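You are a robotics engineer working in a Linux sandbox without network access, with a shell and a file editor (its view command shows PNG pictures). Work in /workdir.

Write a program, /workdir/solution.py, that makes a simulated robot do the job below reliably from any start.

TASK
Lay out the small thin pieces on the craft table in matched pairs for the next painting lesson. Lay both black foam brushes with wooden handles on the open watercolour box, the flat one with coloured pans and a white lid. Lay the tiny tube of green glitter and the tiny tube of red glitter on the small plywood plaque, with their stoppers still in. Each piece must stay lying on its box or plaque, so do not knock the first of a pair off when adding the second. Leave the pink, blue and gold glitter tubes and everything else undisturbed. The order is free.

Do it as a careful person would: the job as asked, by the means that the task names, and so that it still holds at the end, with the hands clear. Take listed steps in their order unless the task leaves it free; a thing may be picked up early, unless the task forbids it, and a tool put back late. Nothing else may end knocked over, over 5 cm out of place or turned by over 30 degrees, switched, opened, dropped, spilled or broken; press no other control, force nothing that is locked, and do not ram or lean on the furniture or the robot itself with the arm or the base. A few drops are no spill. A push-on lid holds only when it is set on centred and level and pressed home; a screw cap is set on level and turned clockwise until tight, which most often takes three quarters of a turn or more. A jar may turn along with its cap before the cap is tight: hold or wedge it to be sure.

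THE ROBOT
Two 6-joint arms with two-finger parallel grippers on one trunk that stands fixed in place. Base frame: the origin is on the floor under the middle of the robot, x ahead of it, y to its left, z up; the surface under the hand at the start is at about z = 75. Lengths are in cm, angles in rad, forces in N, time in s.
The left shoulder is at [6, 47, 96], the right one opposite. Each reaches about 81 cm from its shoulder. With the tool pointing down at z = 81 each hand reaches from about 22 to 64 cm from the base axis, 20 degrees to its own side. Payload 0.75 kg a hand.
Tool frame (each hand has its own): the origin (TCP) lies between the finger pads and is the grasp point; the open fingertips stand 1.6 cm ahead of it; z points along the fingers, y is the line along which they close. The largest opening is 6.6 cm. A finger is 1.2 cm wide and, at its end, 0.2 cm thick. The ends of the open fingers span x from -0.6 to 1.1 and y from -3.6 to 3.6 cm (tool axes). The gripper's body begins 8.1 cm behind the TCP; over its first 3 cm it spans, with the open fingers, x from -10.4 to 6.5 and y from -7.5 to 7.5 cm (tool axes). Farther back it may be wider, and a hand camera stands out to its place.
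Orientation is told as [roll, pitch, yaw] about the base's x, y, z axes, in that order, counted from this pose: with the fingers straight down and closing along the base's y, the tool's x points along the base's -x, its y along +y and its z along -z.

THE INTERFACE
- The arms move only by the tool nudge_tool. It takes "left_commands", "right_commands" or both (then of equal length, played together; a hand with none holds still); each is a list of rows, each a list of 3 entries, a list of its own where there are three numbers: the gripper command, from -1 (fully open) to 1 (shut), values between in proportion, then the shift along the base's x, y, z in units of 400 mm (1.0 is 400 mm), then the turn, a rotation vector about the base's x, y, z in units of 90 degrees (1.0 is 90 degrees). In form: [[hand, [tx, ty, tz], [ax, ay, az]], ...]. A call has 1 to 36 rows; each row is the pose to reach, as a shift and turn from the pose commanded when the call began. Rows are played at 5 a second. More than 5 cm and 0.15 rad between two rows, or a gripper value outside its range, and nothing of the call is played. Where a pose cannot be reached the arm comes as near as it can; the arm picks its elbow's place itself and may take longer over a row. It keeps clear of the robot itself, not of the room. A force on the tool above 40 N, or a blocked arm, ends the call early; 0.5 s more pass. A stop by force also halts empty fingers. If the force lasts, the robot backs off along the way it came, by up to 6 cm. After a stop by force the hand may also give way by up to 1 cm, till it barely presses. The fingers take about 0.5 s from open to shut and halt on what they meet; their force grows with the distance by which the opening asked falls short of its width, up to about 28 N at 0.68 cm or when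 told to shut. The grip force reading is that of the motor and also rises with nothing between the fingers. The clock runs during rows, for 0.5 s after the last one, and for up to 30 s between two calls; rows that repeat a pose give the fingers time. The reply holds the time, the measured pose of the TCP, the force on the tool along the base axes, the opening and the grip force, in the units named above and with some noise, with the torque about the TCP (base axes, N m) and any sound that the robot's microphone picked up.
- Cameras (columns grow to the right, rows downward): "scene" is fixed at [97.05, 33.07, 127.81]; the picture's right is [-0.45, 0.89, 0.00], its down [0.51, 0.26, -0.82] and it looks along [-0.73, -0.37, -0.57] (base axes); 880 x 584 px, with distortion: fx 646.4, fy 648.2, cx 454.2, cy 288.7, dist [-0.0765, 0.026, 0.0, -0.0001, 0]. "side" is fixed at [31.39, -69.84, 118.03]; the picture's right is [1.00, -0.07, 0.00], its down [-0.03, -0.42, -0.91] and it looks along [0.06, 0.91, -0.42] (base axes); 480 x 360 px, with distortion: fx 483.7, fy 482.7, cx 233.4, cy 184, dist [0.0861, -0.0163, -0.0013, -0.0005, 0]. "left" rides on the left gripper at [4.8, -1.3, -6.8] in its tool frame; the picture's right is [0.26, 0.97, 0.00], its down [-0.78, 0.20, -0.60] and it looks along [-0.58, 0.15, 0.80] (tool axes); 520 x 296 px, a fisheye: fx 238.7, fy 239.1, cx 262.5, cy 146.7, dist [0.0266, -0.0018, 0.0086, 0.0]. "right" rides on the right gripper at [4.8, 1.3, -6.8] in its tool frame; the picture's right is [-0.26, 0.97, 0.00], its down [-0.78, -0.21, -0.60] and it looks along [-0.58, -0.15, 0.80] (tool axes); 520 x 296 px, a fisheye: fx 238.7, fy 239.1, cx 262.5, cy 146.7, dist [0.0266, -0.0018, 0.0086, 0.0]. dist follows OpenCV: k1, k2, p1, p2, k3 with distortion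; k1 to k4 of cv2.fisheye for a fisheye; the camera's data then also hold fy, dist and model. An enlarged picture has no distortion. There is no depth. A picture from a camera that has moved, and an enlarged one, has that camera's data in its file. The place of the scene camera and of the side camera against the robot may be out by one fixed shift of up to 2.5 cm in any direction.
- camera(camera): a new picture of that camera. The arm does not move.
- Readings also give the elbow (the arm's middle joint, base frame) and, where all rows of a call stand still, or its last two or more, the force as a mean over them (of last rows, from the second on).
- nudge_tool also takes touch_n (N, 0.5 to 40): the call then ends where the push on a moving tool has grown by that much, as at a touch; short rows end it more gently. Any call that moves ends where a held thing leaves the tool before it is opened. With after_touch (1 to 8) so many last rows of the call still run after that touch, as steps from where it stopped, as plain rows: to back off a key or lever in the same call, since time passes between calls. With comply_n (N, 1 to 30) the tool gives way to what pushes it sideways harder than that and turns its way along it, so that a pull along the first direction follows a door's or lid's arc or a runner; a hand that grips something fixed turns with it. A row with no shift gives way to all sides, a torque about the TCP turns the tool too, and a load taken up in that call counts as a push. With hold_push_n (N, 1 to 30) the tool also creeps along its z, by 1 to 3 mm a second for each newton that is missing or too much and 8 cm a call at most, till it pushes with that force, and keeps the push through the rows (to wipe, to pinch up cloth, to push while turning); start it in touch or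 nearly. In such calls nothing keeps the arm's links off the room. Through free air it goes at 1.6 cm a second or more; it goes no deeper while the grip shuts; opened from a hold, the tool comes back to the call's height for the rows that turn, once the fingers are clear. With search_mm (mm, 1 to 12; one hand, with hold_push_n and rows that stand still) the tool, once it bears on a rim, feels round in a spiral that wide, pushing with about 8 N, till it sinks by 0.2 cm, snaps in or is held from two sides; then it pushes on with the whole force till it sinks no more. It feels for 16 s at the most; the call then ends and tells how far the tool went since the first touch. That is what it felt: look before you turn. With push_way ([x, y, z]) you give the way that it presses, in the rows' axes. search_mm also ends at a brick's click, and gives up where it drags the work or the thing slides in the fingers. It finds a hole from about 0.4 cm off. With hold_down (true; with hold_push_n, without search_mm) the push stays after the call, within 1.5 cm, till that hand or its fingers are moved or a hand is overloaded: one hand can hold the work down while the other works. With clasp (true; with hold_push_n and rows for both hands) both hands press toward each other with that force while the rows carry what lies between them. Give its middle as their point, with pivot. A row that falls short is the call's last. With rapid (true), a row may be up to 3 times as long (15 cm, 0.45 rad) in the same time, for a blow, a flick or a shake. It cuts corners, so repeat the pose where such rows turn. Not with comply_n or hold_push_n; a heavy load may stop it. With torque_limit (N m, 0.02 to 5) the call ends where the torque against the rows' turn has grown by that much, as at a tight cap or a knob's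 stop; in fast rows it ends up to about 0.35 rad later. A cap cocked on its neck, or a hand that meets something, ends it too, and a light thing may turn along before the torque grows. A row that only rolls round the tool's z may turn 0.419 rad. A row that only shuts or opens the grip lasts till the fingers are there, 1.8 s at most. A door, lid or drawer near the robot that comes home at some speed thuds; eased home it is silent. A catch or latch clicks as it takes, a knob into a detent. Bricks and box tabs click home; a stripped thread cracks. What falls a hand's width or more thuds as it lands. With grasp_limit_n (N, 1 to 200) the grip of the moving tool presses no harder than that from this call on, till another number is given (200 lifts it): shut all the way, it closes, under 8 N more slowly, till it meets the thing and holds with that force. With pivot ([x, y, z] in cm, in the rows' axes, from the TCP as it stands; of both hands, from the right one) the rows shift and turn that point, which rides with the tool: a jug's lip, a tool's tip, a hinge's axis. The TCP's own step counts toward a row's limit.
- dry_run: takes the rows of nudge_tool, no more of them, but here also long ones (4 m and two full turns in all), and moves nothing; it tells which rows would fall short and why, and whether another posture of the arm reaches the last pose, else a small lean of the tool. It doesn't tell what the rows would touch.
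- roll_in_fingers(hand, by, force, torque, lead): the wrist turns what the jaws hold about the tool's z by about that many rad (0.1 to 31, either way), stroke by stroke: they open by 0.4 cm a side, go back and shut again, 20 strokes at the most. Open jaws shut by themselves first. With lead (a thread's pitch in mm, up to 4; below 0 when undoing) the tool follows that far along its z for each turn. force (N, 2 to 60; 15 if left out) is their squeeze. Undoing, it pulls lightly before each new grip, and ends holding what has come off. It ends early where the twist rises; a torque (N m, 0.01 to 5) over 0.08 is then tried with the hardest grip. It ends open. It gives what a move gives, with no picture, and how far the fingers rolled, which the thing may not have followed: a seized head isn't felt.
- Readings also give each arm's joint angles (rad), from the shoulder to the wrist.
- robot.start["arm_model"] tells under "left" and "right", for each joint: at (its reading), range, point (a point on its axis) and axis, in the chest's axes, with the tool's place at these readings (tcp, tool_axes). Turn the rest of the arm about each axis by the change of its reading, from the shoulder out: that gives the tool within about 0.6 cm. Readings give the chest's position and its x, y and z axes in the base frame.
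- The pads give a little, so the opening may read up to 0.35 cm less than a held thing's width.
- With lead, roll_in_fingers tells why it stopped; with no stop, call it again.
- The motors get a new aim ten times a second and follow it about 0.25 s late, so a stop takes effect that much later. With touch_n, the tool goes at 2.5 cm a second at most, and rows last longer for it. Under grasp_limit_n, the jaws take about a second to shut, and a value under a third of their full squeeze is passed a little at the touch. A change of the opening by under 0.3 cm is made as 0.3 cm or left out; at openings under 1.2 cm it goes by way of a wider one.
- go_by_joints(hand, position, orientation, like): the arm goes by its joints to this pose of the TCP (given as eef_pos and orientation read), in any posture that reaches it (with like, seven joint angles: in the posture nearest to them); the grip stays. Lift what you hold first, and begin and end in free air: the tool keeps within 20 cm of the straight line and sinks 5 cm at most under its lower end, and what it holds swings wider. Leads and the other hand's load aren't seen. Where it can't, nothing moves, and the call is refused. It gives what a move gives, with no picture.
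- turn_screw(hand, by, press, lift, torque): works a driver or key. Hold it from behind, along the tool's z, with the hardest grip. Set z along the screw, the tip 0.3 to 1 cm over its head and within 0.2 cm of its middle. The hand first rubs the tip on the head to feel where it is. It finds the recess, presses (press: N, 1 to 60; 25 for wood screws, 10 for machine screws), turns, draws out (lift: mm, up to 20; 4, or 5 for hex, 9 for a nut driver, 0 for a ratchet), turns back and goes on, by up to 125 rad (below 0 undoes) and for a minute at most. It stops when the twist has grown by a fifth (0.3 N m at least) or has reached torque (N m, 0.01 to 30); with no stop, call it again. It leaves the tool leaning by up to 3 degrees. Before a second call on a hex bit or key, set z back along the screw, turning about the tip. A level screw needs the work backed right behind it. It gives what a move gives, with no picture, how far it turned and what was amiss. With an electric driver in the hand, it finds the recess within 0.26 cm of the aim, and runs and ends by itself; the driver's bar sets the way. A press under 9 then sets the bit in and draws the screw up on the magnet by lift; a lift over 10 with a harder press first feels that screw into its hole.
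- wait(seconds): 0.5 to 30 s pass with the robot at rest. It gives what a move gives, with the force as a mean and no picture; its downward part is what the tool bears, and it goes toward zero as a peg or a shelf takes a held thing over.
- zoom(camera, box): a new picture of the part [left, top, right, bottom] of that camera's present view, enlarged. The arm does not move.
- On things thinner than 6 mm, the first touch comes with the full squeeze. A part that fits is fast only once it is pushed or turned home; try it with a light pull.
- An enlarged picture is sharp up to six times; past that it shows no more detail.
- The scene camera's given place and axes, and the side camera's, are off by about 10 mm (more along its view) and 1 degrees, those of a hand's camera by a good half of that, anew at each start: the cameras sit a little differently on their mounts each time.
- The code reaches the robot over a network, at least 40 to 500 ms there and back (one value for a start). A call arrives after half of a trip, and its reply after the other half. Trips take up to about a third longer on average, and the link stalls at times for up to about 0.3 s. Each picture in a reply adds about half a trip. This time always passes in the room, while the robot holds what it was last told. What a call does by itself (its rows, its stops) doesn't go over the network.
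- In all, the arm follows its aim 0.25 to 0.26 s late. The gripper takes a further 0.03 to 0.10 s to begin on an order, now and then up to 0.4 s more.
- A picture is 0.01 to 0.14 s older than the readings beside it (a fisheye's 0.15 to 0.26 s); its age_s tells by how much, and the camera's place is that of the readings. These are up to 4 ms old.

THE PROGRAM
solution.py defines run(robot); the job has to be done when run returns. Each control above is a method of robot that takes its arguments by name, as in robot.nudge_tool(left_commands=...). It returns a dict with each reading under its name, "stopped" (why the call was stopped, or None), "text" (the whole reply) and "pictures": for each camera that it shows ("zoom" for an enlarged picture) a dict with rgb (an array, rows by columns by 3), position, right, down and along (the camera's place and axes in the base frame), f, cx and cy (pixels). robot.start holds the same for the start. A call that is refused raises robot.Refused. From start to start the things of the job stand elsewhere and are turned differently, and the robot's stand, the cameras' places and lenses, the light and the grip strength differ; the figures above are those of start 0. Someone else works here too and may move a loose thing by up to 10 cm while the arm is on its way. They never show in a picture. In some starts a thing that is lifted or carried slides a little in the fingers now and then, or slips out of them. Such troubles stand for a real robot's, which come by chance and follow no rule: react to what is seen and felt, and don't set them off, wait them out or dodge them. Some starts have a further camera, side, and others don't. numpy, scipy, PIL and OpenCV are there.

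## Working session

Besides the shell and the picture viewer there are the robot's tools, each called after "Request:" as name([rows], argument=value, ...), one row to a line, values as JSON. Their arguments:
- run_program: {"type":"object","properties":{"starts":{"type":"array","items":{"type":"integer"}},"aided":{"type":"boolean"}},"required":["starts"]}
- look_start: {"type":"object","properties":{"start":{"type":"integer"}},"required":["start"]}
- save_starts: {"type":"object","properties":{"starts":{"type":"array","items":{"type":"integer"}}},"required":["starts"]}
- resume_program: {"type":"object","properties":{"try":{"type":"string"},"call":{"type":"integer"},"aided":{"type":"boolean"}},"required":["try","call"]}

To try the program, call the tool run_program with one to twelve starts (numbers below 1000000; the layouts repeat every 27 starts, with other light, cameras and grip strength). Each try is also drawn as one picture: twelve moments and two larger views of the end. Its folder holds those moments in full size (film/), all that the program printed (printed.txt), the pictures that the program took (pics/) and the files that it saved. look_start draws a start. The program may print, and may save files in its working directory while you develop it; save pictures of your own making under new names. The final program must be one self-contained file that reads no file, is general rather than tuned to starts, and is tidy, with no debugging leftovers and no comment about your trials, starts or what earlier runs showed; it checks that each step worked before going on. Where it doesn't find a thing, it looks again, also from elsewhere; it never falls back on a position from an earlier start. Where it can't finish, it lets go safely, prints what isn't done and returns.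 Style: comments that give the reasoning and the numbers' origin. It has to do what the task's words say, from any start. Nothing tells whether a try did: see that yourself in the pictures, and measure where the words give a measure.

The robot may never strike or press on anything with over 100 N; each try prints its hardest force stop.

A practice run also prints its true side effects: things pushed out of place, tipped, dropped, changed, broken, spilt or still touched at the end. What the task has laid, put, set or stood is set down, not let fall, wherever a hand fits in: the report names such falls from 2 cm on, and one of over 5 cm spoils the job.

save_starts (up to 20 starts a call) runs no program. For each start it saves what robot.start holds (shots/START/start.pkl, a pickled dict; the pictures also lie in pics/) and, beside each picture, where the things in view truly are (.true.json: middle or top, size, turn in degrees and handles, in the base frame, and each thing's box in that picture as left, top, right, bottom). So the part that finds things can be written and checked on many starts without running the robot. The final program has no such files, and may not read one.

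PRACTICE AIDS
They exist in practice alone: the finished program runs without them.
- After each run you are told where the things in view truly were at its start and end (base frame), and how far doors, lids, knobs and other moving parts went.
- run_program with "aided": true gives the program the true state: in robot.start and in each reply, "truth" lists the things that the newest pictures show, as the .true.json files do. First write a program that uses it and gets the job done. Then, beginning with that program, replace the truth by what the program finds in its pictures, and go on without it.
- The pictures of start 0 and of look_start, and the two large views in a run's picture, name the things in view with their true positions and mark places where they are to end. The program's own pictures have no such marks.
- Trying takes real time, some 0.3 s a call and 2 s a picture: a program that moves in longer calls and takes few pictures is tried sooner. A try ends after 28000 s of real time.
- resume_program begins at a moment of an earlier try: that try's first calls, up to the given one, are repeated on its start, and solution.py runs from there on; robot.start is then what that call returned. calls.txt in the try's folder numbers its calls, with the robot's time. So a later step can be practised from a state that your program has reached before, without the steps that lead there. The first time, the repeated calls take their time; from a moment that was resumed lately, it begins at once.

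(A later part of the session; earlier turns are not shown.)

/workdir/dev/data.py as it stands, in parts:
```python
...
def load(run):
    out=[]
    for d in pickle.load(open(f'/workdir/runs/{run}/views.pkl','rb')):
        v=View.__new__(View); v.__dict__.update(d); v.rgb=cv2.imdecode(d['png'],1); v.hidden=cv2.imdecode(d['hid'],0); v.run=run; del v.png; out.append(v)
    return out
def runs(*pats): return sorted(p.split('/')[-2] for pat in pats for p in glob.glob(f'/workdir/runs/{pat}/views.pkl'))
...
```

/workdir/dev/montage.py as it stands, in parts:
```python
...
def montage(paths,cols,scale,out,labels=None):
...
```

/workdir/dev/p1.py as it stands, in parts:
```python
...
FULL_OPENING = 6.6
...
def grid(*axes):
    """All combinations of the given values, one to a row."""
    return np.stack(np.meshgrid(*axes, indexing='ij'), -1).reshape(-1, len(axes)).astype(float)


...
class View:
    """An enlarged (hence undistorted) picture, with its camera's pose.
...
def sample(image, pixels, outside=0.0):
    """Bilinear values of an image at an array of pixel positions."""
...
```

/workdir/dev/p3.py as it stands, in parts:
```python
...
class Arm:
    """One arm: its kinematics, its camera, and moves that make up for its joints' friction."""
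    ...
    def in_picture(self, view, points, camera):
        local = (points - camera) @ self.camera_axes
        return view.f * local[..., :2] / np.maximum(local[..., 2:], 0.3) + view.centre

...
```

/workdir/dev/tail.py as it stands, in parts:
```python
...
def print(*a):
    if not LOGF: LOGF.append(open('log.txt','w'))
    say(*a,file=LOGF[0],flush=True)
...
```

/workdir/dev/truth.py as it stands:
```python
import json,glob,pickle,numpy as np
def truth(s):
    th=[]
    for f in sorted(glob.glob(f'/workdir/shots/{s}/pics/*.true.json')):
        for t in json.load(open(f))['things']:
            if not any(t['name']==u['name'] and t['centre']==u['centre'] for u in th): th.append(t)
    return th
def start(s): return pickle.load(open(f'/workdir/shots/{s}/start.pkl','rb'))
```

```bash
cd /workdir/runs/019_start187; sed -n 1,125p log.txt | cut -c1-200
```

```text
{1: 'edge', 3: 'edge', 5: 'edge', 7: 'edge'}
   go l True [34. 32. 92.] err [-0.14  0.03  0.14] [-0.11  0.11  0.  ] F 13 w 6.6
   go r True [ 34. -32.  92.] err [-0.02 -0.04  0.11] [ 0.11  0.   -0.11] F 15 w 6.6
   go l True [31.  8. 92.] err [ 0.04  0.04 -0.13] [0.23 0.4  0.23] F 19 w 6.6
   go l True [47. 12. 92.] err [-0.02 -0.08  0.03] [-0.11 -0.06  0.11] F 27 w 6.6
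   go l True [34. 32. 92.] err [-0.14  0.06  0.05] [ 0.11 -0.17 -0.23] F 14 w 6.6
   go r True [31. -8. 92.] err [ 0.04 -0.02 -0.3 ] [ 0.   -0.8   0.23] F 19 w 6.6
   go r True [ 47. -12.  92.] err [-0.05  0.04 -0.14] [ 0.   -0.11  0.29] F 30 w 6.6
   go r True [ 34. -32.  92.] err [-0.1  -0.05  0.11] [-0.29  0.4  -0.17] F 15 w 6.6
cal [629, 319, 519, 453, 400, 502, 518] [-2.8  -0.44 -1.59  0.01  0.01 -0.01] [array([-0.32, -0.03, -0.51]), array([-0.25,  0.25,  0.43])]
     see waterc OK [0.84 0.84 0.84 0.84] [56.89  7.28  1.77] vs truth [-0.41  0.78] 0
     see plaque OK [0.67 0.67 0.63 0.63] [ 54.74 -22.03   3.35] vs truth [-0.16  1.17] 0
     see red gl OK [0.76 0.76 0.76 0.76] [ 39.57 -18.95   1.41] vs truth [-0.19  0.89] 1
     see green  OK [0.74 0.74 0.73 0.73] [40.36 -8.86  1.84] vs truth [-0.13  0.89] -2
     see first  OK [0.75 0.75 0.71 0.71] [31.42 26.02  0.4 ] vs truth [-0.28  0.32] 0
     see second OK [0.75 0.75 0.71 0.71] [35.9   3.43  0.37] vs truth [-0.2   0.63] 0
survey 17 29.2 [('waterc', array([56.89,  7.28,  1.77])), ('plaque', array([ 54.74, -22.03,   3.35])), ('red gl', array([ 39.57, -18.95,   1.41])), ('green ', array([40.36, -8.86,  1.84])), ('first ',
PLAN red glitter tube right 4.5 [0.   0.   0.42 0.   0.3 ] [ 55.92 -20.65   8.85  75.6    2.87]
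   go r True [ 40.14 -15.56  83.32] err [-0.    0.01 -0.16] [ 0.12 -0.25  0.1 ] F 23 w 2.79
   look 20 [482, 441] 0.01 [0.28 1.71 0.29] [-1.26 -3.05  5.06] piece in hand [-7.61  0.57  4.96] z 75.6 dyaw 26 tilt 89
     see red gl OK [0.76] [ 39.62 -18.89   1.39] vs truth [-0.14  0.95] 0
   go r True [ 39.88 -17.47  78.82] err [ 0.05  0.03 -0.07] [ 0.24 -0.04 -0.06] F 8 w 2.79
   look 22 [443, 418] 0.02 [0.35 1.71 0.38] [-1.13 -2.79  5.54] piece in hand [ 1.22 -0.17  4.08] z 75.6 dyaw -1 tilt 89
     see red gl OK [0.72] [ 39.64 -18.86   1.38] vs truth [-0.13  0.97] -0
   go r True [ 39.74 -18.33  76.82] err [ 0.02 -0.01 -0.08] [ 0.22 -0.08 -0.01] F 7 w 2.79
   look 24 [585, 564] 0.01 [0.35 1.71 0.38] [-1.02 -2.65  5.69] piece in hand [ 1.22 -0.28  1.79] z 75.6 dyaw -0 tilt 89
     see red gl OK [0.64] [ 39.63 -18.97   1.39] vs truth [-0.13  0.86] 0
   go r True [ 39.61 -19.1   75.32] err [0.11 0.39 0.57] [ 0.01 -0.44 -0.5 ] F 21 w 2.82
   look 26 [523, 500] 0.01 [0.33 1.73 0.4 ] [-1.07 -2.69  5.81] piece in hand [ 1.23 -0.26  0.89] z 75.6 dyaw -0 tilt 89
   go r True [ 39.61 -19.1   75.32] err [0.1  0.4  0.59] [ 0.37 -0.38 -0.44] F 21 w 2.82
   look 28 [511, 489] 0.01 [0.33 1.72 0.42] [-1.06 -2.68  5.8 ] piece in hand [ 1.23 -0.24  0.89] z 75.6 dyaw -0 tilt 89
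   go r True [ 39.61 -19.1   75.32] err [0.1  0.4  0.61] [ 0.48 -0.37 -0.61] F 19 w 2.84
   look 30 [502, 478] 0.01 [0.31 1.71 0.41] [-1.08 -2.64  5.79] piece in hand [ 1.23 -0.25  0.88] z 75.6 dyaw -1 tilt 89
grasp None 2.55
   go r True [ 40.06 -18.15  77.44] err [-0.04 -0.33 -0.61] [0.07 0.05 0.52] F 10 w 3.43
   go r True [ 40.44 -15.37  84.  ] err [ 0.03 -0.16 -0.43] [-0.36  0.15  0.21] F 9 w 3.43
   look 36 [744, 696] 0.01 [0.26 1.7  0.31] [-1.32 -3.01  5.09] piece in hand [ 1.17 -0.01  9.1 ] z 75.6 dyaw 1 tilt 89
   go r True [ 34. -32.  92.] err [-0.01 -0.14 -0.1 ] [-0.16 -0.09  0.2 ] F 15 w 3.43
     see waterc OK [0.99 0.  ] [56.88  7.28  1.77] vs truth [-0.42  0.78] 0
     see plaque OK [0.73 0.73] [ 54.74 -22.03   3.35] vs truth [-0.16  1.17] 0
     see red gl OK [0.76 0.73] [ 39.62 -18.88   1.4 ] vs truth [-0.14  0.96] 0
     see green  OK [0.7  0.53] [40.14 -9.06  1.78] vs truth [-0.35  0.69] -6
     see first  OK [0.76 0.  ] [31.43 26.02  0.4 ] vs truth [-0.27  0.32] 0
     see second OK [0.71 0.08] [35.9   3.42  0.37] vs truth [-0.2   0.62] 0
survey 38 81.8 [('waterc', array([56.88,  7.28,  1.77])), ('plaque', array([ 54.74, -22.03,   3.35])), ('red gl', array([ 39.62, -18.88,   1.4 ])), ('green ', array([40.14, -9.06,  1.78])), ('first ',
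PLAN green glitter tube right 4.6 [ 0.    0.   -0.42  0.    0.3 ] [ 55.92 -20.65   5.71  75.6    2.87]
   go r True [ 40.86 -12.42  83.32] err [-0.14 -0.21 -0.49] [-0.41  0.24  0.37] F 16 w 2.86
   look 41 [583, 553] 0.01 [-0.25  0.84 -0.08] [-2.11 -4.59  4.41] piece in hand [-0.36 -0.88  7.59] z 75.6 dyaw 7 tilt 89
     see green  OK [0.77] [40.25 -8.56  1.82] vs truth [-0.24  1.19] -3
   go r True [40.6  -9.95 78.82] err [-0.03 -0.15 -0.22] [-0.29  0.03  0.4 ] F 17 w 2.86
   look 43 [451, 430] 0.01 [-0.32  0.8  -0.09] [-1.85 -4.67  4.43] piece in hand [ 1.2  -0.09  2.74] z 75.6 dyaw 4 tilt 89
     see green  OK [0.77] [40.24 -8.44  1.85] vs truth [-0.25  1.31] -1
   go r True [40.39 -8.96 76.82] err [-0.   -0.04 -0.09] [ 0.07 -0.1  -0.12] F 15 w 2.86
   look 45 [325, 309] 0.01 [-0.33  0.79 -0.1 ] [-1.78 -4.68  4.47] piece in hand [1.47 0.09 0.57] z 75.6 dyaw 1 tilt 89
     see green  OK [0.71] [40.22 -8.37  1.88] vs truth [-0.26  1.38] 0
   go r True [40.19 -8.25 75.32] err [ 0.41 -0.12  0.46] [-0.36 -0.22 -0.23] F 25 w 2.75
   look 47 [182, 169] 0.01 [-0.36  0.79 -0.08] [-1.76 -4.72  4.5 ] piece in hand [ 1.59  0.48 -0.49] z 75.6 dyaw 0 tilt 89
   go r True [40.19 -8.25 75.32] err [ 0.39 -0.12  0.48] [-0.21 -0.36 -0.22] F 17 w 2.75
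   look 49 [187, 173] 0.01 [-0.37  0.79 -0.08] [-1.74 -4.7   4.46] piece in hand [ 1.6  0.5 -0.5] z 75.6 dyaw 0 tilt 89
   go r True [40.19 -8.25 75.32] err [ 0.4  -0.12  0.48] [-0.24 -0.61 -0.46] F 20 w 2.75
   look 51 [186, 176] 0.01 [-0.35  0.82 -0.07] [-1.7  -4.73  4.44] piece in hand [ 1.61  0.54 -0.52] z 75.6 dyaw 0 tilt 89
grasp [ 0.   -0.01 -0.43  0.33 -0.17] 1.1
FAULT edge
   aim [ 55.92 -20.65   5.71  75.6    2.87] [ 56.14 -20.8   76.9   -0.58   0.05  -0.43]
   go r True [ 53.51 -18.68  80.7 ] err [-0.41  0.23 -0.76] [-0.01 -0.69  0.94] F 20 w 1.08
   go r True [ 53.51 -18.68  78.7 ] err [-0.27  0.08 -0.5 ] [-0.28 -0.4   0.64] F 7 w 1.08
   go r True [ 53.51 -18.68  80.7 ] err [-0.14  0.16 -0.16] [ 0.19 -0.28  0.59] F 8 w 2.49
   aim [ 55.92 -20.65   5.71  75.6    2.87] [ 56.14 -20.8   76.9   -0.58   0.05  -0.43]
   go r True [ 56.14 -20.8   80.9 ] err [-0.09  0.03 -0.31] [ 0.06 -0.37 -0.01] F 24 w 0.0
laid 58
   go r True [ 55.51 -20.49  82.19] err [-0.05  0.07 -0.13] [-0.04  0.06  0.17] F 25 w 0.79
   go r True [ 54.77 -20.11  84.  ] err [-0.02  0.06 -0.09] [-0.03 -0.05  0.06] F 24 w 0.79
   look 63 [376, 340] 0.02 [-0.64  1.95  0.77] [-2.89 -2.41  5.11] piece in hand [ 5.6  -0.69  7.54] z 75.6 dyaw 22 tilt 89
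   go r True [ 34. -32.  92.] err [-0.   -0.12  0.06] [ 0.1   0.02 -0.64] F 14 w 0.79
     see waterc OK [0.99 0.  ] [56.88  7.27  1.77] vs truth [-0.42  0.77] 0
     see plaque NO [0.15 0.01] [ 54.74 -22.03   3.35] 
     see red gl OK [0.74 0.  ] [ 39.47 -19.09   1.34] vs truth [-0.29  0.74] -3
     see green  NO [0. 0.] [40.22 -8.37  1.88] 
     see first  OK [0.76 0.  ] [31.43 26.02  0.4 ] vs truth [-0.27  0.32] 0
     see second OK [0.72 0.  ] [35.89  3.43  0.37] vs truth [-0.21  0.63] 0
   look 67 [458, 387] 0.02 [ 0.18 -0.   -0.27] [ 1.05 -3.71 -1.27] 
   go l True [31.  8. 92.] err [ 0.    0.03 -0.2 ] [ 0.2  -0.03  0.05] F 17 w 6.6
   look 69 [688, 583] 0.01 [ 0.11 -0.26 -0.34] [-0.63 -3.71 -0.65] 
   go l True [47. 12. 92.] err [0.06 0.05 0.09] [-0.15 -0.13 -0.09] F 28 w 6.6
   look 71 [602, 534] 0.02 [-0.02 -0.1  -0.36] [ 0.58 -3.91 -0.06] 
   go l True [34. 32. 92.] err [0.05 0.03 0.13] [ 0.07 -0.   -0.25] F 15 w 6.6
   look 74 [766, 704] 0.02 [0.15 1.08 0.35] [-3.02 -2.81  5.01] 
   go r True [31. -8. 92.] err [-0.06 -0.05 -0.34] [ 0.01 -0.49  0.1 ] F 18 w 6.6
   look 76 [955, 895] 0.01 [-0.01  1.29  0.17] [-1.18 -3.64  4.51] 
   go r True [ 47. -12.  92.] err [ 0.06 -0.   -0.1 ] [ 0.08  0.16 -0.36] F 28 w 6.6
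   look 78 [909, 853] 0.01 [-0.22  1.28  0.15] [-2.33 -3.45  3.77] 
   go r True [ 34. -32.  92.] err [0.   0.07 0.16] [-0.01  0.19 -0.31] F 15 w 6.6
     see plaque NO [0.15 0.15 0.02 0.01] [ 54.74 -22.03   3.35] 
     see plaque OK [0.74 0.68 0.68 0.67] [ 47.57 -28.2    3.36] vs truth [-0.03  1.3 ] 0
     see green  NO [0.01 0.   0.   0.  ] [40.22 -8.37  1.88] 
     see green  OK [0.72 0.72 0.72 0.72] [ 52.26 -17.36   3.04] vs truth [-0.4  1. ] 4
survey 79 165.2 [('waterc', array([56.88,  7.27,  1.77])), ('plaque', array([ 47.57, -28.2 ,   3.36])), ('red gl', array([ 39.47, -19.09,   1.34])), ('green ', array([ 52.26, -17.36,   3.04])), ('firs
PLAN red glitter tube right 4.2 [ 0.    0.   -0.28  0.    0.36] [ 49.06 -27.08   5.45  75.6    2.66]
   go r True [ 38.96 -21.23  83.26] err [ 0.05 -0.09 -0.29] [-0.32 -0.22  0.38] F 14 w 2.73
   look 82 [669, 614] 0.01 [-0.16  1.03  0.27] [-2.48 -4.09  5.08] piece in hand [ 0.6  -0.21  7.61] z 75.6 dyaw 2 tilt 89
     see red gl OK [0.73] [ 39.64 -18.59   1.42] vs truth [-0.13  1.24] 2
   go r True [ 39.5  -19.49  78.76] err [-0.04 -0.03 -0.2 ] [-0.2  -0.01  0.05] F 13 w 2.73
   look 84 [423, 393] 0.01 [-0.23  0.99  0.29] [-2.28 -4.1   5.28] piece in hand [ 1.4  -0.39  2.7 ] z 75.6 dyaw -2 tilt 89
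     see red gl OK [0.71] [ 39.66 -18.51   1.39] vs truth [-0.11  1.33] 0
   go r True [ 39.6  -18.83  76.76] err [ 0.03  0.03 -0.11] [0.09 0.1  0.26] F 13 w 2.73
   look 86 [308, 301] 0.01 [-0.29  1.02  0.32] [-2.16 -4.09  5.35] piece in hand [ 1.62 -0.38  0.66] z 75.6 dyaw -0 tilt 89
     see red gl OK [0.54] [ 39.63 -18.5    1.4 ] vs truth [-0.14  1.33] 1
   go r True [ 39.65 -18.41  75.26] err [ 0.05 -0.19  0.51] [-0.15 -0.18  0.1 ] F 28 w 2.62
   look 88 [121, 116] 0.02 [-0.3   1.04  0.34] [-2.08 -4.1   5.36] piece in hand [ 1.58 -0.29 -0.26] z 75.6 dyaw -0 tilt 89
   go r True [ 39.65 -18.41  75.26] err [ 0.07 -0.17  0.53] [-0.15 -0.18  0.02] F 33 w 2.57
   look 90 [117, 111] 0.02 [-0.31  1.03  0.33] [-2.09 -4.12  5.38] piece in hand [ 1.58 -0.27 -0.26] z 75.6 dyaw -0 tilt 89
STOP 91 stopped in row 5 (right hand): the force on the tool passed its limit at 40 N (the readings are from after the stop); the commanded pose is now the measured one
   go r False [ 39.65 -18.41  75.26] err [-0.01 -0.17  0.54] [-0.21  0.12  0.18] F 7 w 2.66
grasp None 2.66
   go r True [ 39.56 -19.    77.3 ] err [0.66 0.47 0.9 ] [ 0.34 -1.18 -1.56] F 15 w 2.73
   go r True [ 39.25 -20.87  84.  ] err [0.47 0.34 0.75] [ 0.38 -1.01 -1.44] F 16 w 2.73
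   look 94 [763, 710] 0.01 [-0.17  1.01  0.22] [-2.53 -4.23  4.82] piece in hand [2.32 0.39 8.73] z 75.6 dyaw -0 tilt 89
   go r True [ 34. -32.  92.] err [0.29 0.3  0.63] [ 0.62 -0.91 -0.58] F 13 w 2.73
     see waterc OK [0.99 0.23] [56.88  7.27  1.77] vs truth [-0.42  0.77] 0
     see plaque OK [0.74 0.65] [ 47.58 -28.19   3.36] vs truth [-0.02  1.31] 0
     see red gl OK [0.76 0.73] [ 39.64 -18.64   1.42] vs truth [-0.13  1.2 ] 2
     see green  OK [0.75 0.69] [ 52.26 -17.36   3.04] vs truth [-0.41  1.01] 4
     see first  OK [0.76 0.  ] [31.43 26.02  0.4 ] vs truth [-0.27  0.32] 0
     see second OK [0.71 0.  ] [35.9   3.43  0.37] vs truth [-0.2   0.63] 0
survey 96 201.7 [('waterc', array([56.88,  7.27,  1.77])), ('plaque', array([ 47.58, -28.19,   3.36])), ('red gl', array([ 39.64, -18.64,   1.42])), ('green ', array([ 52.26, -17.36,   3.04])), ('firs
```

```bash
cd /workdir/runs/019_start182; awk '/PLAN first foam brush left 11.9/{f=1} f' log.txt | cut -c1-200 | head -75
```

```text
PLAN first foam brush left 11.9 [0.   0.   0.28 0.3  0.36] [54.61  9.82  3.47 76.45  3.  ]
   go l True [46.16 11.89 84.24] err [-0.   -0.01  0.  ] [-0.14  0.23  0.07] F 14 w 2.79
   look 237 [680, 642] 0.01 [-0.29 -0.59  0.02] [ 2.71 -2.59 -2.83] piece in hand [0.48 0.36 7.91] z 76.7 dyaw 0 tilt 11
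     see first  OK [0.77] [46.96 14.27  4.4 ] vs truth [-0.44 -0.03] 0
   go l True [46.59 13.12 79.74] err [ 0.05  0.   -0.2 ] [-0.12  0.26 -0.06] F 10 w 2.79
   look 239 [492, 477] 0.01 [-0.29 -0.58  0.07] [ 2.68 -2.43 -3.33] piece in hand [0.51 0.36 3.15] z 76.7 dyaw 0 tilt 11
     see first  OK [0.76] [46.93 14.25  4.4 ] vs truth [-0.47 -0.05] 0
   go l True [46.74 13.65 77.74] err [ 0.15  0.06 -0.08] [0.06 0.14 0.03] F 7 w 2.79
   look 241 [308, 291] 0.02 [-0.32 -0.56  0.06] [ 2.65 -2.38 -3.49] piece in hand [0.42 0.33 1.12] z 76.7 dyaw 0 tilt 11
     see first  OK [0.74] [47.   14.36  4.4 ] vs truth [-0.4   0.06] 0
   go l True [46.94 14.17 76.24] err [0.03 0.02 0.03] [-0.03  0.09  0.11] F 15 w 1.98
   look 244 [254, 241] 0.02 [-0.3  -0.59  0.08] [ 2.6  -2.37 -3.56] piece in hand [ 0.37  0.35 -0.31] z 76.7 dyaw 0 tilt 11
grasp [ 0.   -0.    0.28  0.21  0.49] 0.78
FAULT edge
   aim [54.61  9.82  3.47 76.45  3.  ] [54.57  9.69 76.98 -2.81  0.23  0.28]
   go l True [47.11 14.16 79.73] err [0.06 0.08 0.04] [ 0.04  0.04 -0.2 ] F 8 w 0.78
   go l True [47.11 14.16 77.73] err [-0.05 -0.05 -0.02] [ 0.15  0.04 -0.2 ] F 7 w 0.78
   go l True [47.11 14.16 79.73] err [-0.03  0.01 -0.01] [ 0.03 -0.13  0.14] F 9 w 2.49
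   aim [54.61  9.82  3.47 76.45  3.  ] [54.57  9.69 76.98 -2.81  0.23  0.28]
   go l True [54.57  9.69 80.98] err [ 0.15 -0.01  0.13] [-0.14  0.52 -0.04] F 4 w 0.0
laid 251
   go l True [54.21  9.92 82.57] err [-0.19 -0.03 -0.24] [-0.01 -0.44 -0.15] F 26 w 0.81
   go l True [53.7  10.11 84.  ] err [-0.06 -0.1  -0.07] [-0.03  0.01 -0.12] F 26 w 0.81
   look 256 [640, 567] 0.01 [-0.77 -0.73  0.01] [ 3.17 -2.99 -3.22] piece in hand [ 0.3  -4.17  6.32] z 77.1 dyaw 0 tilt 4
   go l True [34. 32. 92.] err [0.02 0.06 0.24] [ 0.06  0.16 -0.16] F 16 w 0.81
     see waterc OK [0.58 0.51] [55.54  8.42  3.46] vs truth [-0.56  0.02] 0
     see plaque OK [0.58 0.02] [ 51.74 -19.96   4.37] vs truth [-0.56  0.24] -0
     see red gl OK [0.66 0.  ] [ 51.72 -18.13   8.97] vs truth [-0.44 -0.07] -5
     see green  OK [0.67 0.  ] [ 51.14 -21.41   5.91] vs truth [-0.51 -0.07] -1
     see first  OK [0.72 0.4 ] [47.09 14.3   4.35] vs truth [-0.41  0.1 ] 0
     see second OK [0.87 0.83] [53.72 13.01  3.48] vs truth [-0.58 -0.09] 0
survey 259 487.0 [('waterc', array([55.54,  8.42,  3.46])), ('plaque', array([ 51.74, -19.96,   4.37])), ('red gl', array([ 51.72, -18.13,   8.97])), ('green ', array([ 51.14, -21.41,   5.91])), ('fir
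PLAN first foam brush left 11.3 [ 3.14  0.   -0.42  0.3   0.3 ] [54.82  9.9   3.48 76.45  3.  ]
   go l True [45.76 10.81 84.31] err [-0.01  0.1  -0.09] [0.24 0.36 0.02] F 33 w 2.79
   look 262 [552, 527] 0.01 [-0.19 -0.36  0.19] [ 1.97 -3.   -2.9 ] piece in hand [ 0.09 -0.08  8.31] z 76.7 dyaw -1 tilt 11
     see first  OK [0.71] [47.02 14.15  4.35] vs truth [-0.48 -0.05] 0
   go l True [46.4  12.53 79.81] err [0.04 0.07 0.04] [0.43 0.27 0.22] F 10 w 2.79
   look 264 [400, 392] 0.02 [-0.13 -0.36  0.24] [ 1.84 -2.81 -3.33] piece in hand [-0.42 -0.38  3.67] z 76.7 dyaw -0 tilt 11
     see first  OK [0.49] [46.98 14.26  4.37] vs truth [-0.52  0.06] 2
   go l True [46.7  13.46 77.81] err [-0.14  0.09 -0.41] [0.01 0.23 0.05] F 13 w 2.79
   look 266 [181, 172] 0.04 [-0.12 -0.36  0.25] [ 1.86 -2.78 -3.66] piece in hand [-0.57 -0.66  1.02] z 76.7 dyaw -1 tilt 11
     see first  NO [0.18] [46.98 14.26  4.37] 
grasp None 2.79
   go l True [46.35 12.91 78.91] err [-0.07 -0.06 -0.01] [-0.15  0.06  0.11] F 9 w 2.79
   go l True [45.61 10.78 84.  ] err [-0.03 -0.03  0.04] [-0.06 -0.1   0.23] F 32 w 2.79
   look 269 [570, 553] 0.01 [-0.18 -0.37  0.19] [ 1.9  -3.03 -2.87] piece in hand [-0.64 -0.73  8.25] z 76.7 dyaw -2 tilt 11
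   go l True [34. 32. 92.] err [0.17 0.13 0.33] [-0.26  0.18 -0.37] F 15 w 2.79
     see waterc OK [0.59 0.56] [55.55  8.43  3.47] vs truth [-0.55  0.03] 1
     see plaque OK [0.58 0.  ] [ 51.73 -20.01   4.37] vs truth [-0.57  0.19] -0
     see red gl OK [0.66 0.  ] [ 51.72 -18.13   8.97] vs truth [-0.44 -0.06] -5
     see green  OK [0.67 0.  ] [ 51.14 -21.41   5.9 ] vs truth [-0.51 -0.07] -1
     see first  OK [0.72 0.7 ] [47.11 14.34  4.35] vs truth [-0.39  0.14] 0
     see second OK [0.87 0.8 ] [53.71 13.01  3.48] vs truth [-0.59 -0.09] 0
survey 271 508.5 [('waterc', array([55.55,  8.43,  3.47])), ('plaque', array([ 51.73, -20.01,   4.37])), ('red gl', array([ 51.72, -18.13,   8.97])), ('green ', array([ 51.14, -21.41,   5.9 ])), ('fir
PLAN first foam brush left 11.4 [ 3.14  0.   -0.42  0.3   0.3 ] [54.81  9.9   3.48 76.45  3.  ]
   go l True [45.78 10.85 84.31] err [-0.01  0.   -0.01] [ 0.03  0.13 -0.02] F 34 w 2.79
   look 274 [684, 649] 0.01 [-0.19 -0.35  0.23] [ 1.88 -3.02 -2.87] piece in hand [-0.3  -0.47  8.49] z 76.7 dyaw -0 tilt 11
     see first  OK [0.71] [46.99 14.11  4.35] vs truth [-0.51 -0.09] -0
   go l True [46.37 12.49 78.82] err [ 0.07 -0.06 -0.05] [0.29 0.23 0.  ] F 10 w 2.79
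   look 276 [358, 352] 0.02 [-0.15 -0.38  0.25] [ 1.9  -2.82 -3.48] piece in hand [-1.02 -0.32  2.75] z 76.7 dyaw 0 tilt 11
     see first  OK [0.29] [47.16 14.54  4.34] vs truth [-0.34  0.34] -0
   go l True [46.86 13.75 77.81] err [-0.05 -0.01  0.06] [0.12 0.31 0.12] F 28 w 2.79
   look 278 [134, 127] 0.04 [-0.18 -0.41  0.23] [ 1.96 -2.74 -3.73] piece in hand [-0.19 -0.5   1.34] z 76.7 dyaw 0 tilt 11
     see first  NO [0.21] [47.16 14.54  4.34] 
grasp None 2.79
   go l True [46.55 13.09 79.35] err [-0.05 -0.18  0.04] [-0.31 -0.3   0.11] F 10 w 2.79
   go l True [45.84 11.15 84.  ] err [ 0.09 -0.09  0.29] [-0.1  -0.47  0.23] F 12 w 2.79
   look 281 [666, 633] 0.01 [-0.19 -0.37  0.22] [ 1.96 -3.02 -2.92] piece in hand [-0.11 -0.36  8.33] z 76.7 dyaw -1 tilt 11
   go l True [34. 32. 92.] err [0.05 0.13 0.11] [-0.07  0.28 -0.37] F 16 w 2.79
     see waterc OK [0.58 0.56] [55.54  8.43  3.46] vs truth [-0.56  0.03] 0
     see plaque OK [0.58 0.  ] [ 51.73 -20.01   4.37] vs truth [-0.57  0.19] -1
     see red gl OK [0.66 0.  ] [ 51.72 -18.12   8.98] vs truth [-0.44 -0.06] -5
     see green  OK [0.67 0.  ] [ 51.13 -21.4    5.91] vs truth [-0.52 -0.07] -1
     see first  OK [0.72 0.71] [47.1  14.34  4.35] vs truth [-0.4   0.14] 0
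     see second OK [0.87 0.8 ] [53.72 13.01  3.48] vs truth [-0.58 -0.09] 0
```

```bash
cd /workdir/runs; for r in 01[3-9]*; do echo -n "$r "; grep "^cal" $r/log.txt | sed 's/array//g' | cut -c4-200; done
```

```text
013_start112 014_start112 015_start138  [622, 301, 503, 479, 338, 517, 434] [ 0.01 -1.33  0.27  0.01  0.01 -0.01] [([-0.45,  0.11,  0.83]), ([-0.72, -0.95,  1.39])]
015_start140  [646, 347, 570, 473, 399, 578, 465] [ 0.52  0.24 -0.31 -0.   -0.01 -0.  ] [([0.28, 0.2 , 0.02]), ([-0.95, -0.1 ,  1.66])]
015_start141  [615, 432, 483, 475, 413, 637, 475] [ 0.02 -1.28  1.65 -0.01 -0.   -0.01] [([-0.13, -0.17,  0.62]), ([0.52, 0.3 , 0.18])]
015_start143  [569, 286, 357, 442, 337, 519, 406] [ 0.94  1.5  -0.75 -0.01  0.01 -0.  ] [([ 0.13,  0.28, -0.22]), ([-1.2 , -0.35,  1.39])]
015_start144  [610, 347, 540, 419, 323, 422, 419] [ 1.55  0.81 -0.91 -0.02  0.01  0.01] [([ 0.28,  0.22, -0.41]), ([-0.03, -0.02,  0.53])]
015_start145  [620, 355, 541, 415, 355, 537, 455] [-1.53 -1.26 -1.24  0.    0.01 -0.  ] [([ 0.22,  0.52, -0.11]), ([ 0.38, -0.32,  0.45])]
016_start148  [575, 385, 545, 427, 307, 518, 409] [-2.32  0.97 -0.21 -0.02  0.    0.01] [([ 0.02, -0.45, -0.88]), ([ 0.  ,  0.2 , -0.12])]
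016_start150  [593, 363, 524, 476, 374, 512, 426] [ 0.57  0.    1.07  0.   -0.01  0.01] [([-0.03,  0.38,  0.66]), ([0.4 , 0.55, 0.07])]
016_start151  [586, 303, 371, 382, 352, 534, 364] [-0.63  1.78  1.94 -0.01  0.    0.  ] [([-0.6 ,  0.19,  0.35]), ([-1.18, -0.68,  1.15])]
016_start153  [623, 370, 455, 435, 401, 613, 417] [ 0.26 -1.16  0.81  0.01  0.   -0.01] [([ 0.25, -0.63,  0.15]), ([-0.25, -0.42,  0.55])]
016_start154  [644, 466, 548, 566, 454, 628, 508] [-1.56  0.76 -1.24  0.01 -0.   -0.01] [([ 0.25,  0.07, -0.36]), ([0.23, 0.66, 0.42])]
016_start155  [631, 418, 469, 486, 355, 586, 473] [-0.59 -2.7  -0.32 -0.   -0.    0.01] [([-0.48, -0.3 , -0.17]), ([-0.22, -0.05,  0.25])]
017_start146  [617, 357, 566, 529, 446, 531, 504] [ 0.89 -1.44  1.28 -0.01 -0.   -0.01] [([ 0.7 ,  0.37, -0.87]), ([-0.15,  0.25, -0.15])]
017_start147  [590, 353, 583, 523, 409, 585, 521] [ 0.59  0.59 -2.18  0.01  0.01 -0.01] [([0.13, 0.68, 0.23]), ([0.88, 0.71, 0.24])]
017_start156  [583, 344, 537, 455, 393, 539, 469] [ 0.12  1.61 -0.   -0.02 -0.02 -0.01] [([ 0.62, -0.52, -1.37]), ([-0.8 , -0.47,  1.1 ])]
017_start158  [571, 398, 572, 475, 389, 570, 459] [ 1.02 -1.15  0.26 -0.01 -0.    0.  ] [([ 1.18, -0.06, -0.86]), ([ 0.22, -0.11,  0.6 ])]
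017_start159  [631, 429, 577, 479, 454, 601, 451] [-2.28  0.22 -0.49 -0.   -0.   -0.01] [([ 0.57, -0.4 , -1.17]), ([ 0.36,  0.08, -0.89])]
017_start160  [594, 371, 556, 499, 386, 564, 460] [-2.6  -0.16 -1.51  0.01 -0.01  0.01] [([-0.05,  0.27,  0.35]), ([0.17, 0.6 , 0.85])]
017_start161  [609, 395, 571, 523, 442, 579, 549] [-2.99  0.49 -0.47 -0.01 -0.01  0.  ] [([ 0.85, -0.06,  0.32]), ([ 0.89,  1.  , -0.83])]
018_start163  [607, 349, 528, 477, 376, 515, 490] [ 1.74  0.8  -0.92 -0.   -0.    0.  ] [([-0.46,  0.85,  0.48]), ([ 0.02, -0.08,  1.24])]
018_start167  [607, 385, 512, 469, 350, 521, 466] [-1.51 -0.33  1.49  0.01  0.01 -0.02] [([-0.45,  0.1 ,  0.2 ]), ([-0.08,  0.35, -0.33])]
018_start170  [612, 377, 516, 497, 409, 576, 415] [-0.61 -0.46  0.37 -0.   -0.   -0.01] [([ 0.22,  0.71, -0.41]), ([0.49, 0.07, 0.21])]
018_start175  [589, 425, 585, 462, 349, 512, 522] [-1.76  0.9  -0.18 -0.    0.02  0.  ] [([0.4 , 0.33, 0.28]), ([0.98, 0.13, 0.38])]
018_start178  [580, 393, 519, 525, 434, 516, 459] [-1.17 -1.53  0.02  0.01 -0.03 -0.01] [([ 0.27, -0.22, -0.68]), ([-0.03,  0.11,  0.54])]
018_start182  [604, 404, 551, 540, 387, 634, 556] [ 0.5  -0.02 -0.11 -0.01  0.    0.01] [([ 0.13, -0.37,  0.72]), ([-0.13,  0.1 ,  0.76])]
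019_start163  [627, 327, 527, 482, 377, 524, 490] [ 1.7   0.81 -0.95 -0.   -0.    0.  ] [([-0.46,  0.85,  0.48]), ([ 0.02, -0.08,  1.24])]
019_start170  [607, 381, 505, 527, 440, 568, 434] [-0.62 -0.4   0.34 -0.   -0.   -0.01] [([ 0.22,  0.71, -0.41]), ([0.49, 0.07, 0.21])]
019_start182  [601, 416, 492, 524, 389, 653, 493] [ 0.48 -0.02 -0.12 -0.01  0.    0.01] [([ 0.13, -0.37,  0.72]), ([-0.13,  0.1 ,  0.76])]
019_start185  [583, 424, 481, 513, 326, 552, 455] [-1.54 -2.54  0.46  0.    0.   -0.01] [([-0.07, -0.4 , -1.34]), ([ 0.5 ,  0.28, -0.09])]
019_start187  [629, 319, 519, 453, 400, 502, 518] [-2.8  -0.44 -1.59  0.01  0.01 -0.01] [([-0.32, -0.03, -0.51]), ([-0.25,  0.25,  0.43])]
019_start190  [650, 382, 517, 502, 436, 576, 521] [-1.71 -0.83 -1.8  -0.   -0.01 -0.  ] [([-0.45,  0.33,  0.15]), ([ 0.14, -0.11,  0.33])]grep: 013_start112/log.txt: No such file or directory
grep: 014_start112/log.txt: No such file or directory
```

```bash
cd /workdir/dev; cat > t22.py <<'E'
from data import *
V=load('019_start187')
R=[v for v in V if v.side=='right']
ims=[]
for v in R[:3]+[v for v in R if v.n in(24,26,88)]:
    im=v.rgb[...,::-1].copy(); c,_=cv2.findContours(v.hidden,cv2.RETR_LIST,cv2.CHAIN_APPROX_NONE); cv2.drawContours(im,c,-1,(0,255,0),1); ims.append(im[...,::-1].copy())
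print(R[0].rgb.shape,R[0].f)
montage([i[...,::-1].copy() for i in ims],3,1.0,'/workdir/view/m187.png',[str(i) for i in range(6)])
E
python t22.py; cat montage.py
```

```text
(520, 520, 3) 204.8
import sys,cv2,numpy as np
def montage(paths,cols,scale,out,labels=None):
    ims=[]
    for i,p in enumerate(paths):
        im=cv2.imread(p) if isinstance(p,str) else p
        if im is None: im=np.zeros((100,100,3),np.uint8)
        im=cv2.resize(im,None,fx=scale,fy=scale,interpolation=cv2.INTER_AREA if scale<1 else cv2.INTER_CUBIC)
        if labels: cv2.putText(im,str(labels[i]),(4,16),0,0.55,(0,255,255),2)
        ims.append(im)
    h=max(i.shape[0] for i in ims);w=max(i.shape[1] for i in ims)
    rows=(len(ims)+cols-1)//cols
    M=np.zeros((rows*h,cols*w,3),np.uint8)
    for i,im in enumerate(ims):
        M[i//cols*h:i//cols*h+im.shape[0],i%cols*w:i%cols*w+im.shape[1]]=im
    cv2.imwrite(out,M)
```

View /workdir/view/m187.png

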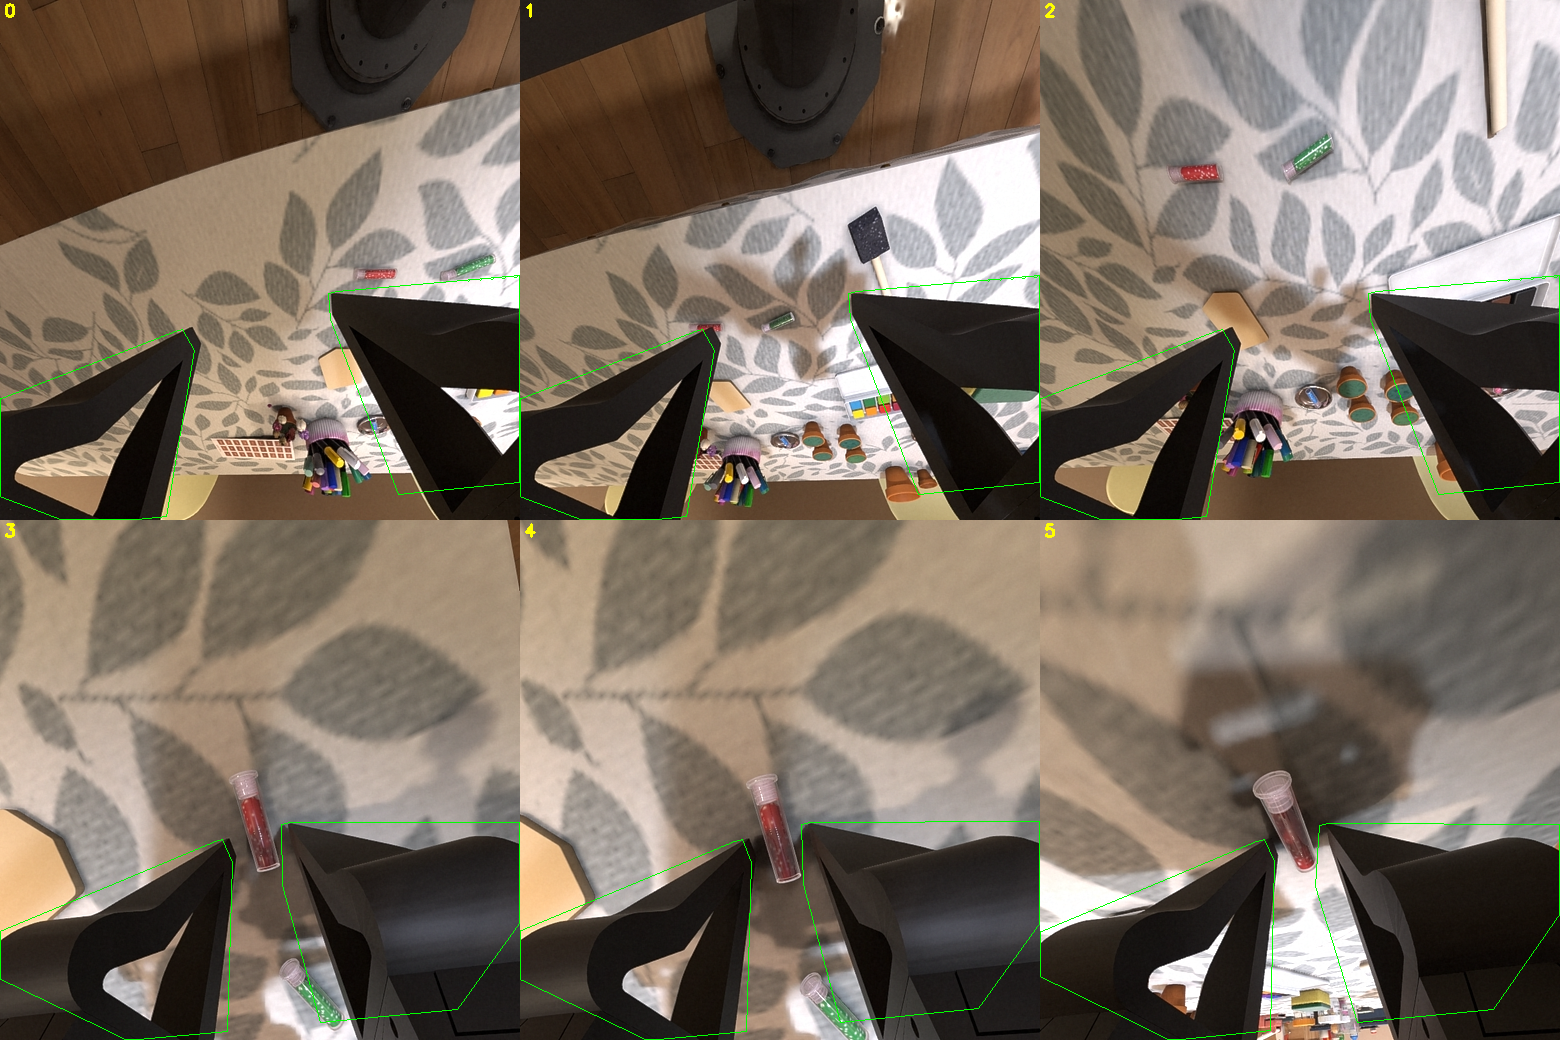

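```bash
cd /workdir/dev; cat > t23.py <<'E'
# cache first three views per hand for all runs
from data import *
from truth import start
out={}
for run in runs('0*'):
    try: V=load(run)
    except Exception as e: print(run,e); continue
    for side in('left','right'):
        R=[v for v in V if getattr(v,'side',0)==side and v.tag=='cal'][:3]
        if len(R)==3 and R[0].rgb.shape==(520,520,3): out[run.split('_')[1],side]=[dict(rgb=v.rgb,f=v.f,centre=v.centre,run=run) for v in R]
pickle.dump(out,open('mount.pkl','wb')); print(len(out))
class R: pass
for s in (0,5,11,30):
    r=R(); r.start=start(s)
    for side in('left','right'):
        a=Arm(r,side); print(s,side,a.told_camera,Rot.from_matrix(a.camera_axes).as_rotvec())
E
python t23.py; ls ../runs | tr '\n' ' '
```

```text
006_start0 dictionary update sequence element #0 has length 6; 2 is required
92
0 left [ 4.34 -1.19 -8.34] [-0.54 -0.42  1.26]
0 right [ 4.3   1.28 -8.41] [-0.45 -0.58  1.76]
5 left [ 4.32 -1.29 -8.32] [-0.55 -0.42  1.26]
5 right [ 4.32  1.26 -8.37] [-0.45 -0.58  1.76]
11 left [ 4.33 -1.21 -8.31] [-0.54 -0.42  1.26]
11 right [ 4.27  1.29 -8.38] [-0.45 -0.58  1.76]
30 left [ 4.33 -1.21 -8.31] [-0.54 -0.42  1.27]
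30 right [ 4.27  1.26 -8.35] [-0.45 -0.58  1.76]
003_start0 004_start0 004_start27 004_start54 005_start0 006_start0 007_start0 007_start27 008_start17 008_start2 008_start24 009_start109 009_start111 009_start112 009_start113 009_start115 009_start117 009_start119 009_start120 009_start127 009_start129 009_start130 009_start133 010_start109 010_start115 010_start130 010_start17 010_start2 010_start54 011_start112 011_start119 011_start120 011_start14 011_start2 011_start25 012_start112 013_start112 014_start112 015_start138 015_start140 015_start141 015_start143 015_start144 015_start145 016_start148 016_start150 016_start151 016_start153 016_start154 016_start155 017_start146 017_start147 017_start156 017_start158 017_start159 017_start160 017_start161 018_start163 018_start167 018_start170 018_start175 018_start178 018_start182 019_start163 019_start170 019_start182 019_start185 019_start187 019_start190 
```

```bash
cd /workdir/dev; cat > t24.py <<'E'
from data import *
from truth import start
class R: pass
r=R(); r.start=start(0); ARM={s:Arm(r,s) for s in('left','right')}
M=pickle.load(open('mount.pkl','rb'))
def views(k):
    out=[]
    for d in M[k]:
        v=View.__new__(View); v.__dict__.update(d); out.append(v)
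    return out
def model():
    points, ways, cores = [], [], []
    for side in (-1, 1):
        y = side * FULL_OPENING / 2
        edges = [([0.5, y, 0], [-1.0, 0, 0]),([0.5, y + 0.2 * side, 0], [0.55, 1.15 * side, -2.5]),([-0.5, y, 0], [-0.75, 0.2 * side, -2.5])]
        for corner, way in np.array(edges):
            for part in np.linspace(0.12, 0.88, 8):
                points.append(corner + part * way); ways.append(way); cores.append([0, y + 0.2 * side, -1.1])
    return np.array(points), np.array(ways), np.array(cores)
points,ways,cores=model()
def greyof(V):
    grey = np.max([v.rgb.mean(2) / np.percentile(v.rgb, 75) for v in V], 0)
    return np.clip(grey, 0.15, 0.7).astype(np.float32)
def contrast(a,v,grey,cameras,pixels,each=False):
    cameras=cameras[:,None]
    at = a.in_picture(v, points, cameras)
    along = a.in_picture(v, points + 0.01 * ways, cameras) - at
    out = along[..., ::-1] * [1, -1]
    out *= np.sum(out * (at - a.in_picture(v, cores, cameras)), -1, keepdims=True)
    out *= pixels / np.linalg.norm(out, axis=-1, keepdims=True)
    c=np.mean([sample(grey, at + k * out) - sample(grey, at - k * out) for k in (0.4, 1.0)], axis=0)
    return c if each else c.mean(1)
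def old(a,v,grey):
    c=a.told_camera; tr=[]
    for reach, count, pixels in ((2.4, 17, 5), (0.4, 7, 2.5), (0.15, 7, 1.5), (0.06, 7, 1.5)):
        cams=c+grid(*[np.linspace(-reach, reach, count)] * 3); s=contrast(a,v,grey,cams,pixels); c=cams[s.argmax()]; tr.append(c-a.told_camera)
    return c,s.max(),tr
def best(a,v,grey,c0):
    cams=c0+grid(*[np.linspace(-1,1,34)]*3); s=contrast(a,v,grey,cams,2); c=cams[s.argmax()]
    for reach in(.1,.04):
        cams=c+grid(*[np.linspace(-reach, reach, 7)] * 3); s=contrast(a,v,grey,cams,1.5); c=cams[s.argmax()]
    return c,s.max()
if __name__=='__main__':
  B={}
  for k in M:
    a=ARM[k[1]]; V=views(k); g=greyof(V); c,s,tr=old(a,V[0],g); c2,s2=best(a,V[0],g,c); B[k]=c2
    print(k,c-a.told_camera,round(s,3),c2-c,round(s2,3),contrast(a,V[0],g,c2[None],1.5,True).reshape(6,8).mean(1),'<<<<' if np.linalg.norm(c2-c)>.12 else '',flush=True)
  pickle.dump(B,open('mountbest.pkl','wb'))
E
python t24.py | sed "s/'//g; s/start//" > o.txt; grep -c . o.txt; grep "<<<<" o.txt; sort -k7 o.txt | head -12
```

```text
92
(153, left) [ 0.25 -0.68  0.15] 0.296 [-0.01 -0.    0.02] 0.297 [0.32 0.33 0.24 0.2  0.31 0.38] 
(144, right) [ 0.   -0.02  0.58] 0.31 [-0.    0.   -0.01] 0.309 [0.29 0.38 0.31 0.4  0.11 0.36] 
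(25, left) [-0.35 -0.05  0.3 ] 0.32 [ 0.01 -0.   -0.  ] 0.321 [0.33 0.35 0.3  0.42 0.09 0.43] 
(120, right) [ 0.33  0.33 -1.29] 0.325 [-0. -0. -0.] 0.325 [0.37 0.34 0.34 0.26 0.32 0.32] 
(158, left) [ 1.09 -0.17 -0.84] 0.331 [-0.01  0.01  0.03] 0.332 [0.26 0.38 0.33 0.37 0.27 0.37] 
(115, right) [ 1.03  0.32 -0.57] 0.332 [-0.01  0.    0.  ] 0.333 [0.35 0.39 0.32 0.36 0.3  0.29] 
(14, right) [ 0.06 -0.55  0.47] 0.337 [0.   0.01 0.  ] 0.34 [0.29 0.4  0.31 0.44 0.24 0.36] 
(144, left) [ 0.28  0.13 -0.42] 0.343 [-0.   -0.01  0.  ] 0.344 [0.39 0.3  0.35 0.33 0.3  0.39] 
(54, right) [ 1.13 -0.3   0.01] 0.347 [ 0.01 -0.   -0.02] 0.348 [0.35 0.42 0.31 0.39 0.24 0.38] 
(54, left) [ 0.15 -0.07 -0.28] 0.349 [-0.    0.01  0.01] 0.348 [0.28 0.36 0.35 0.42 0.23 0.43] 
(185, right) [ 0.53  0.23 -0.08] 0.349 [-0.    0.01 -0.  ] 0.351 [0.35 0.39 0.36 0.34 0.34 0.33] 
(112, right) [ 0.44  0.74 -0.62] 0.349 [-0. -0.  0.] 0.349 [0.39 0.43 0.39 0.39 0.09 0.4 ] 
```

```bash
cd /workdir/dev; grep "187" o.txt; cat > t25.py <<'E'
from t24 import *
B=pickle.load(open('mountbest.pkl','rb'))
rng=np.random.default_rng(0)
import copy as cp
bad=0;n=0
for k in M:
    a=cp.copy(ARM[k[1]]); V=views(k); g=greyof(V); t0=a.told_camera; E=[]
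    for i in range(12):
        a.told_camera=t0+rng.uniform(-.15,.15,3)
        c,s,tr=old(a,V[0],g); E.append(np.linalg.norm(c-B[k]))
    n+=12; bad+=sum(e>.15 for e in E)
    if max(E)>.15: print(k,np.array(E))
print(bad,n)
E
python t25.py
```

```text
(187, left) [-0.38 -0.05 -0.52] 0.345 [ 0.01 -0.    0.  ] 0.345 [0.36 0.29 0.33 0.38 0.34 0.37] 
(187, right) [-0.02  0.1  -0.35] 0.33 [-0.01 -0.01  0.02] 0.332 [0.38 0.43 0.38 0.4  0.01 0.38] 
('start143', 'right') [0.02 0.01 0.02 0.02 0.01 0.03 0.02 0.02 0.42 0.02 0.04 0.01]
1 1104
```

```bash
cd /workdir/dev; cat > t26.py <<'E'
from t24 import *
B=pickle.load(open('mountbest.pkl','rb'))
rng=np.random.default_rng(0)
import copy as cp
def beam(a,v,grey,K,st):
    c=a.told_camera[None]
    for reach, count, pixels in st:
        cams=(c[:,None]+grid(*[np.linspace(-reach, reach, count)] * 3)).reshape(-1,3); s=contrast(a,v,grey,cams,pixels); c=cams[np.argsort(-s)[:K]]
    return c[0]
S=((2.4, 17, 5), (0.4, 7, 2.5), (0.15, 7, 1.5), (0.06, 7, 1.5))
S2=((2.4, 25, 4), (0.2, 5, 2), (0.1, 5, 1.5), (0.04, 5, 1.5))
meth={'old':lambda a,v,g:beam(a,v,g,1,S),'beam':lambda a,v,g:beam(a,v,g,20,S),'fine':lambda a,v,g:beam(a,v,g,40,S2)}
part=int(sys.argv[1]); bad={m:0 for m in meth}; n=0; T={m:0 for m in meth}
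for k in list(M)[part::4]:
    a=cp.copy(ARM[k[1]]); V=views(k); t0=a.told_camera
    for sub in ([0,1,2],)*(30 if k[0] in('start187','start143') else 2)+([0],[1],[2],[0,1],[1,2],[0,2]):
        g=greyof([V[i] for i in sub]); a.told_camera=t0+rng.uniform(-.15,.15,3); n+=1; E={}
        for m,f in meth.items():
            t=time.time(); E[m]=np.linalg.norm(f(a,V[0],g)-B[k]); bad[m]+=E[m]>.2; T[m]+=time.time()-t
        if max(E.values())>.2: print(k,sub,{m:round(float(e),2) for m,e in E.items()},flush=True)
print('TOTAL',bad,n,{m:round(t/n,2) for m,t in T.items()})
E
nproc; for i in 0 1 2 3; do OMP_NUM_THREADS=1 python t26.py $i > o$i.txt & done; wait; cat o[0-3].txt | sed "s/'//g; s/np.int64//g"
```

```text
2
(start17, left) [2] {old: 0.48, beam: 0.02, fine: 0.01}
(start129, left) [2] {old: 0.27, beam: 0.03, fine: 0.04}
(start130, left) [2] {old: 0.84, beam: 0.02, fine: 0.01}
(start151, left) [1] {old: 1.05, beam: 0.02, fine: 0.02}
(start154, left) [2] {old: 0.64, beam: 0.06, fine: 0.04}
TOTAL {old: (5), beam: (0), fine: (0)} 212 {old: 0.11, beam: 0.49, fine: 0.6}
(start109, right) [2] {old: 0.34, beam: 0.01, fine: 0.01}
TOTAL {old: (1), beam: (0), fine: (0)} 212 {old: 0.11, beam: 0.5, fine: 0.61}
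(start115, left) [2] {old: 1.28, beam: 0.06, fine: 0.04}
(start143, left) [2] {old: 2.25, beam: 0.04, fine: 0.04}
(start150, left) [2] {old: 2.86, beam: 0.03, fine: 0.04}
(start170, left) [2] {old: 1.04, beam: 0.1, fine: 0.1}
(start178, left) [1] {old: 1.18, beam: 0.02, fine: 0.01}
(start190, left) [2] {old: 0.46, beam: 0.03, fine: 0.04}
TOTAL {old: (6), beam: (0), fine: (0)} 212 {old: 0.1, beam: 0.47, fine: 0.57}
(start143, right) [0, 1, 2] {old: 0.62, beam: 0.01, fine: 0.0}
(start143, right) [0, 1, 2] {old: 0.44, beam: 0.01, fine: 0.01}
(start143, right) [0, 1, 2] {old: 0.73, beam: 0.0, fine: 0.01}
(start143, right) [0, 1, 2] {old: 0.37, beam: 0.01, fine: 0.01}
TOTAL {old: (4), beam: (0), fine: (0)} 212 {old: 0.1, beam: 0.47, fine: 0.57}
```

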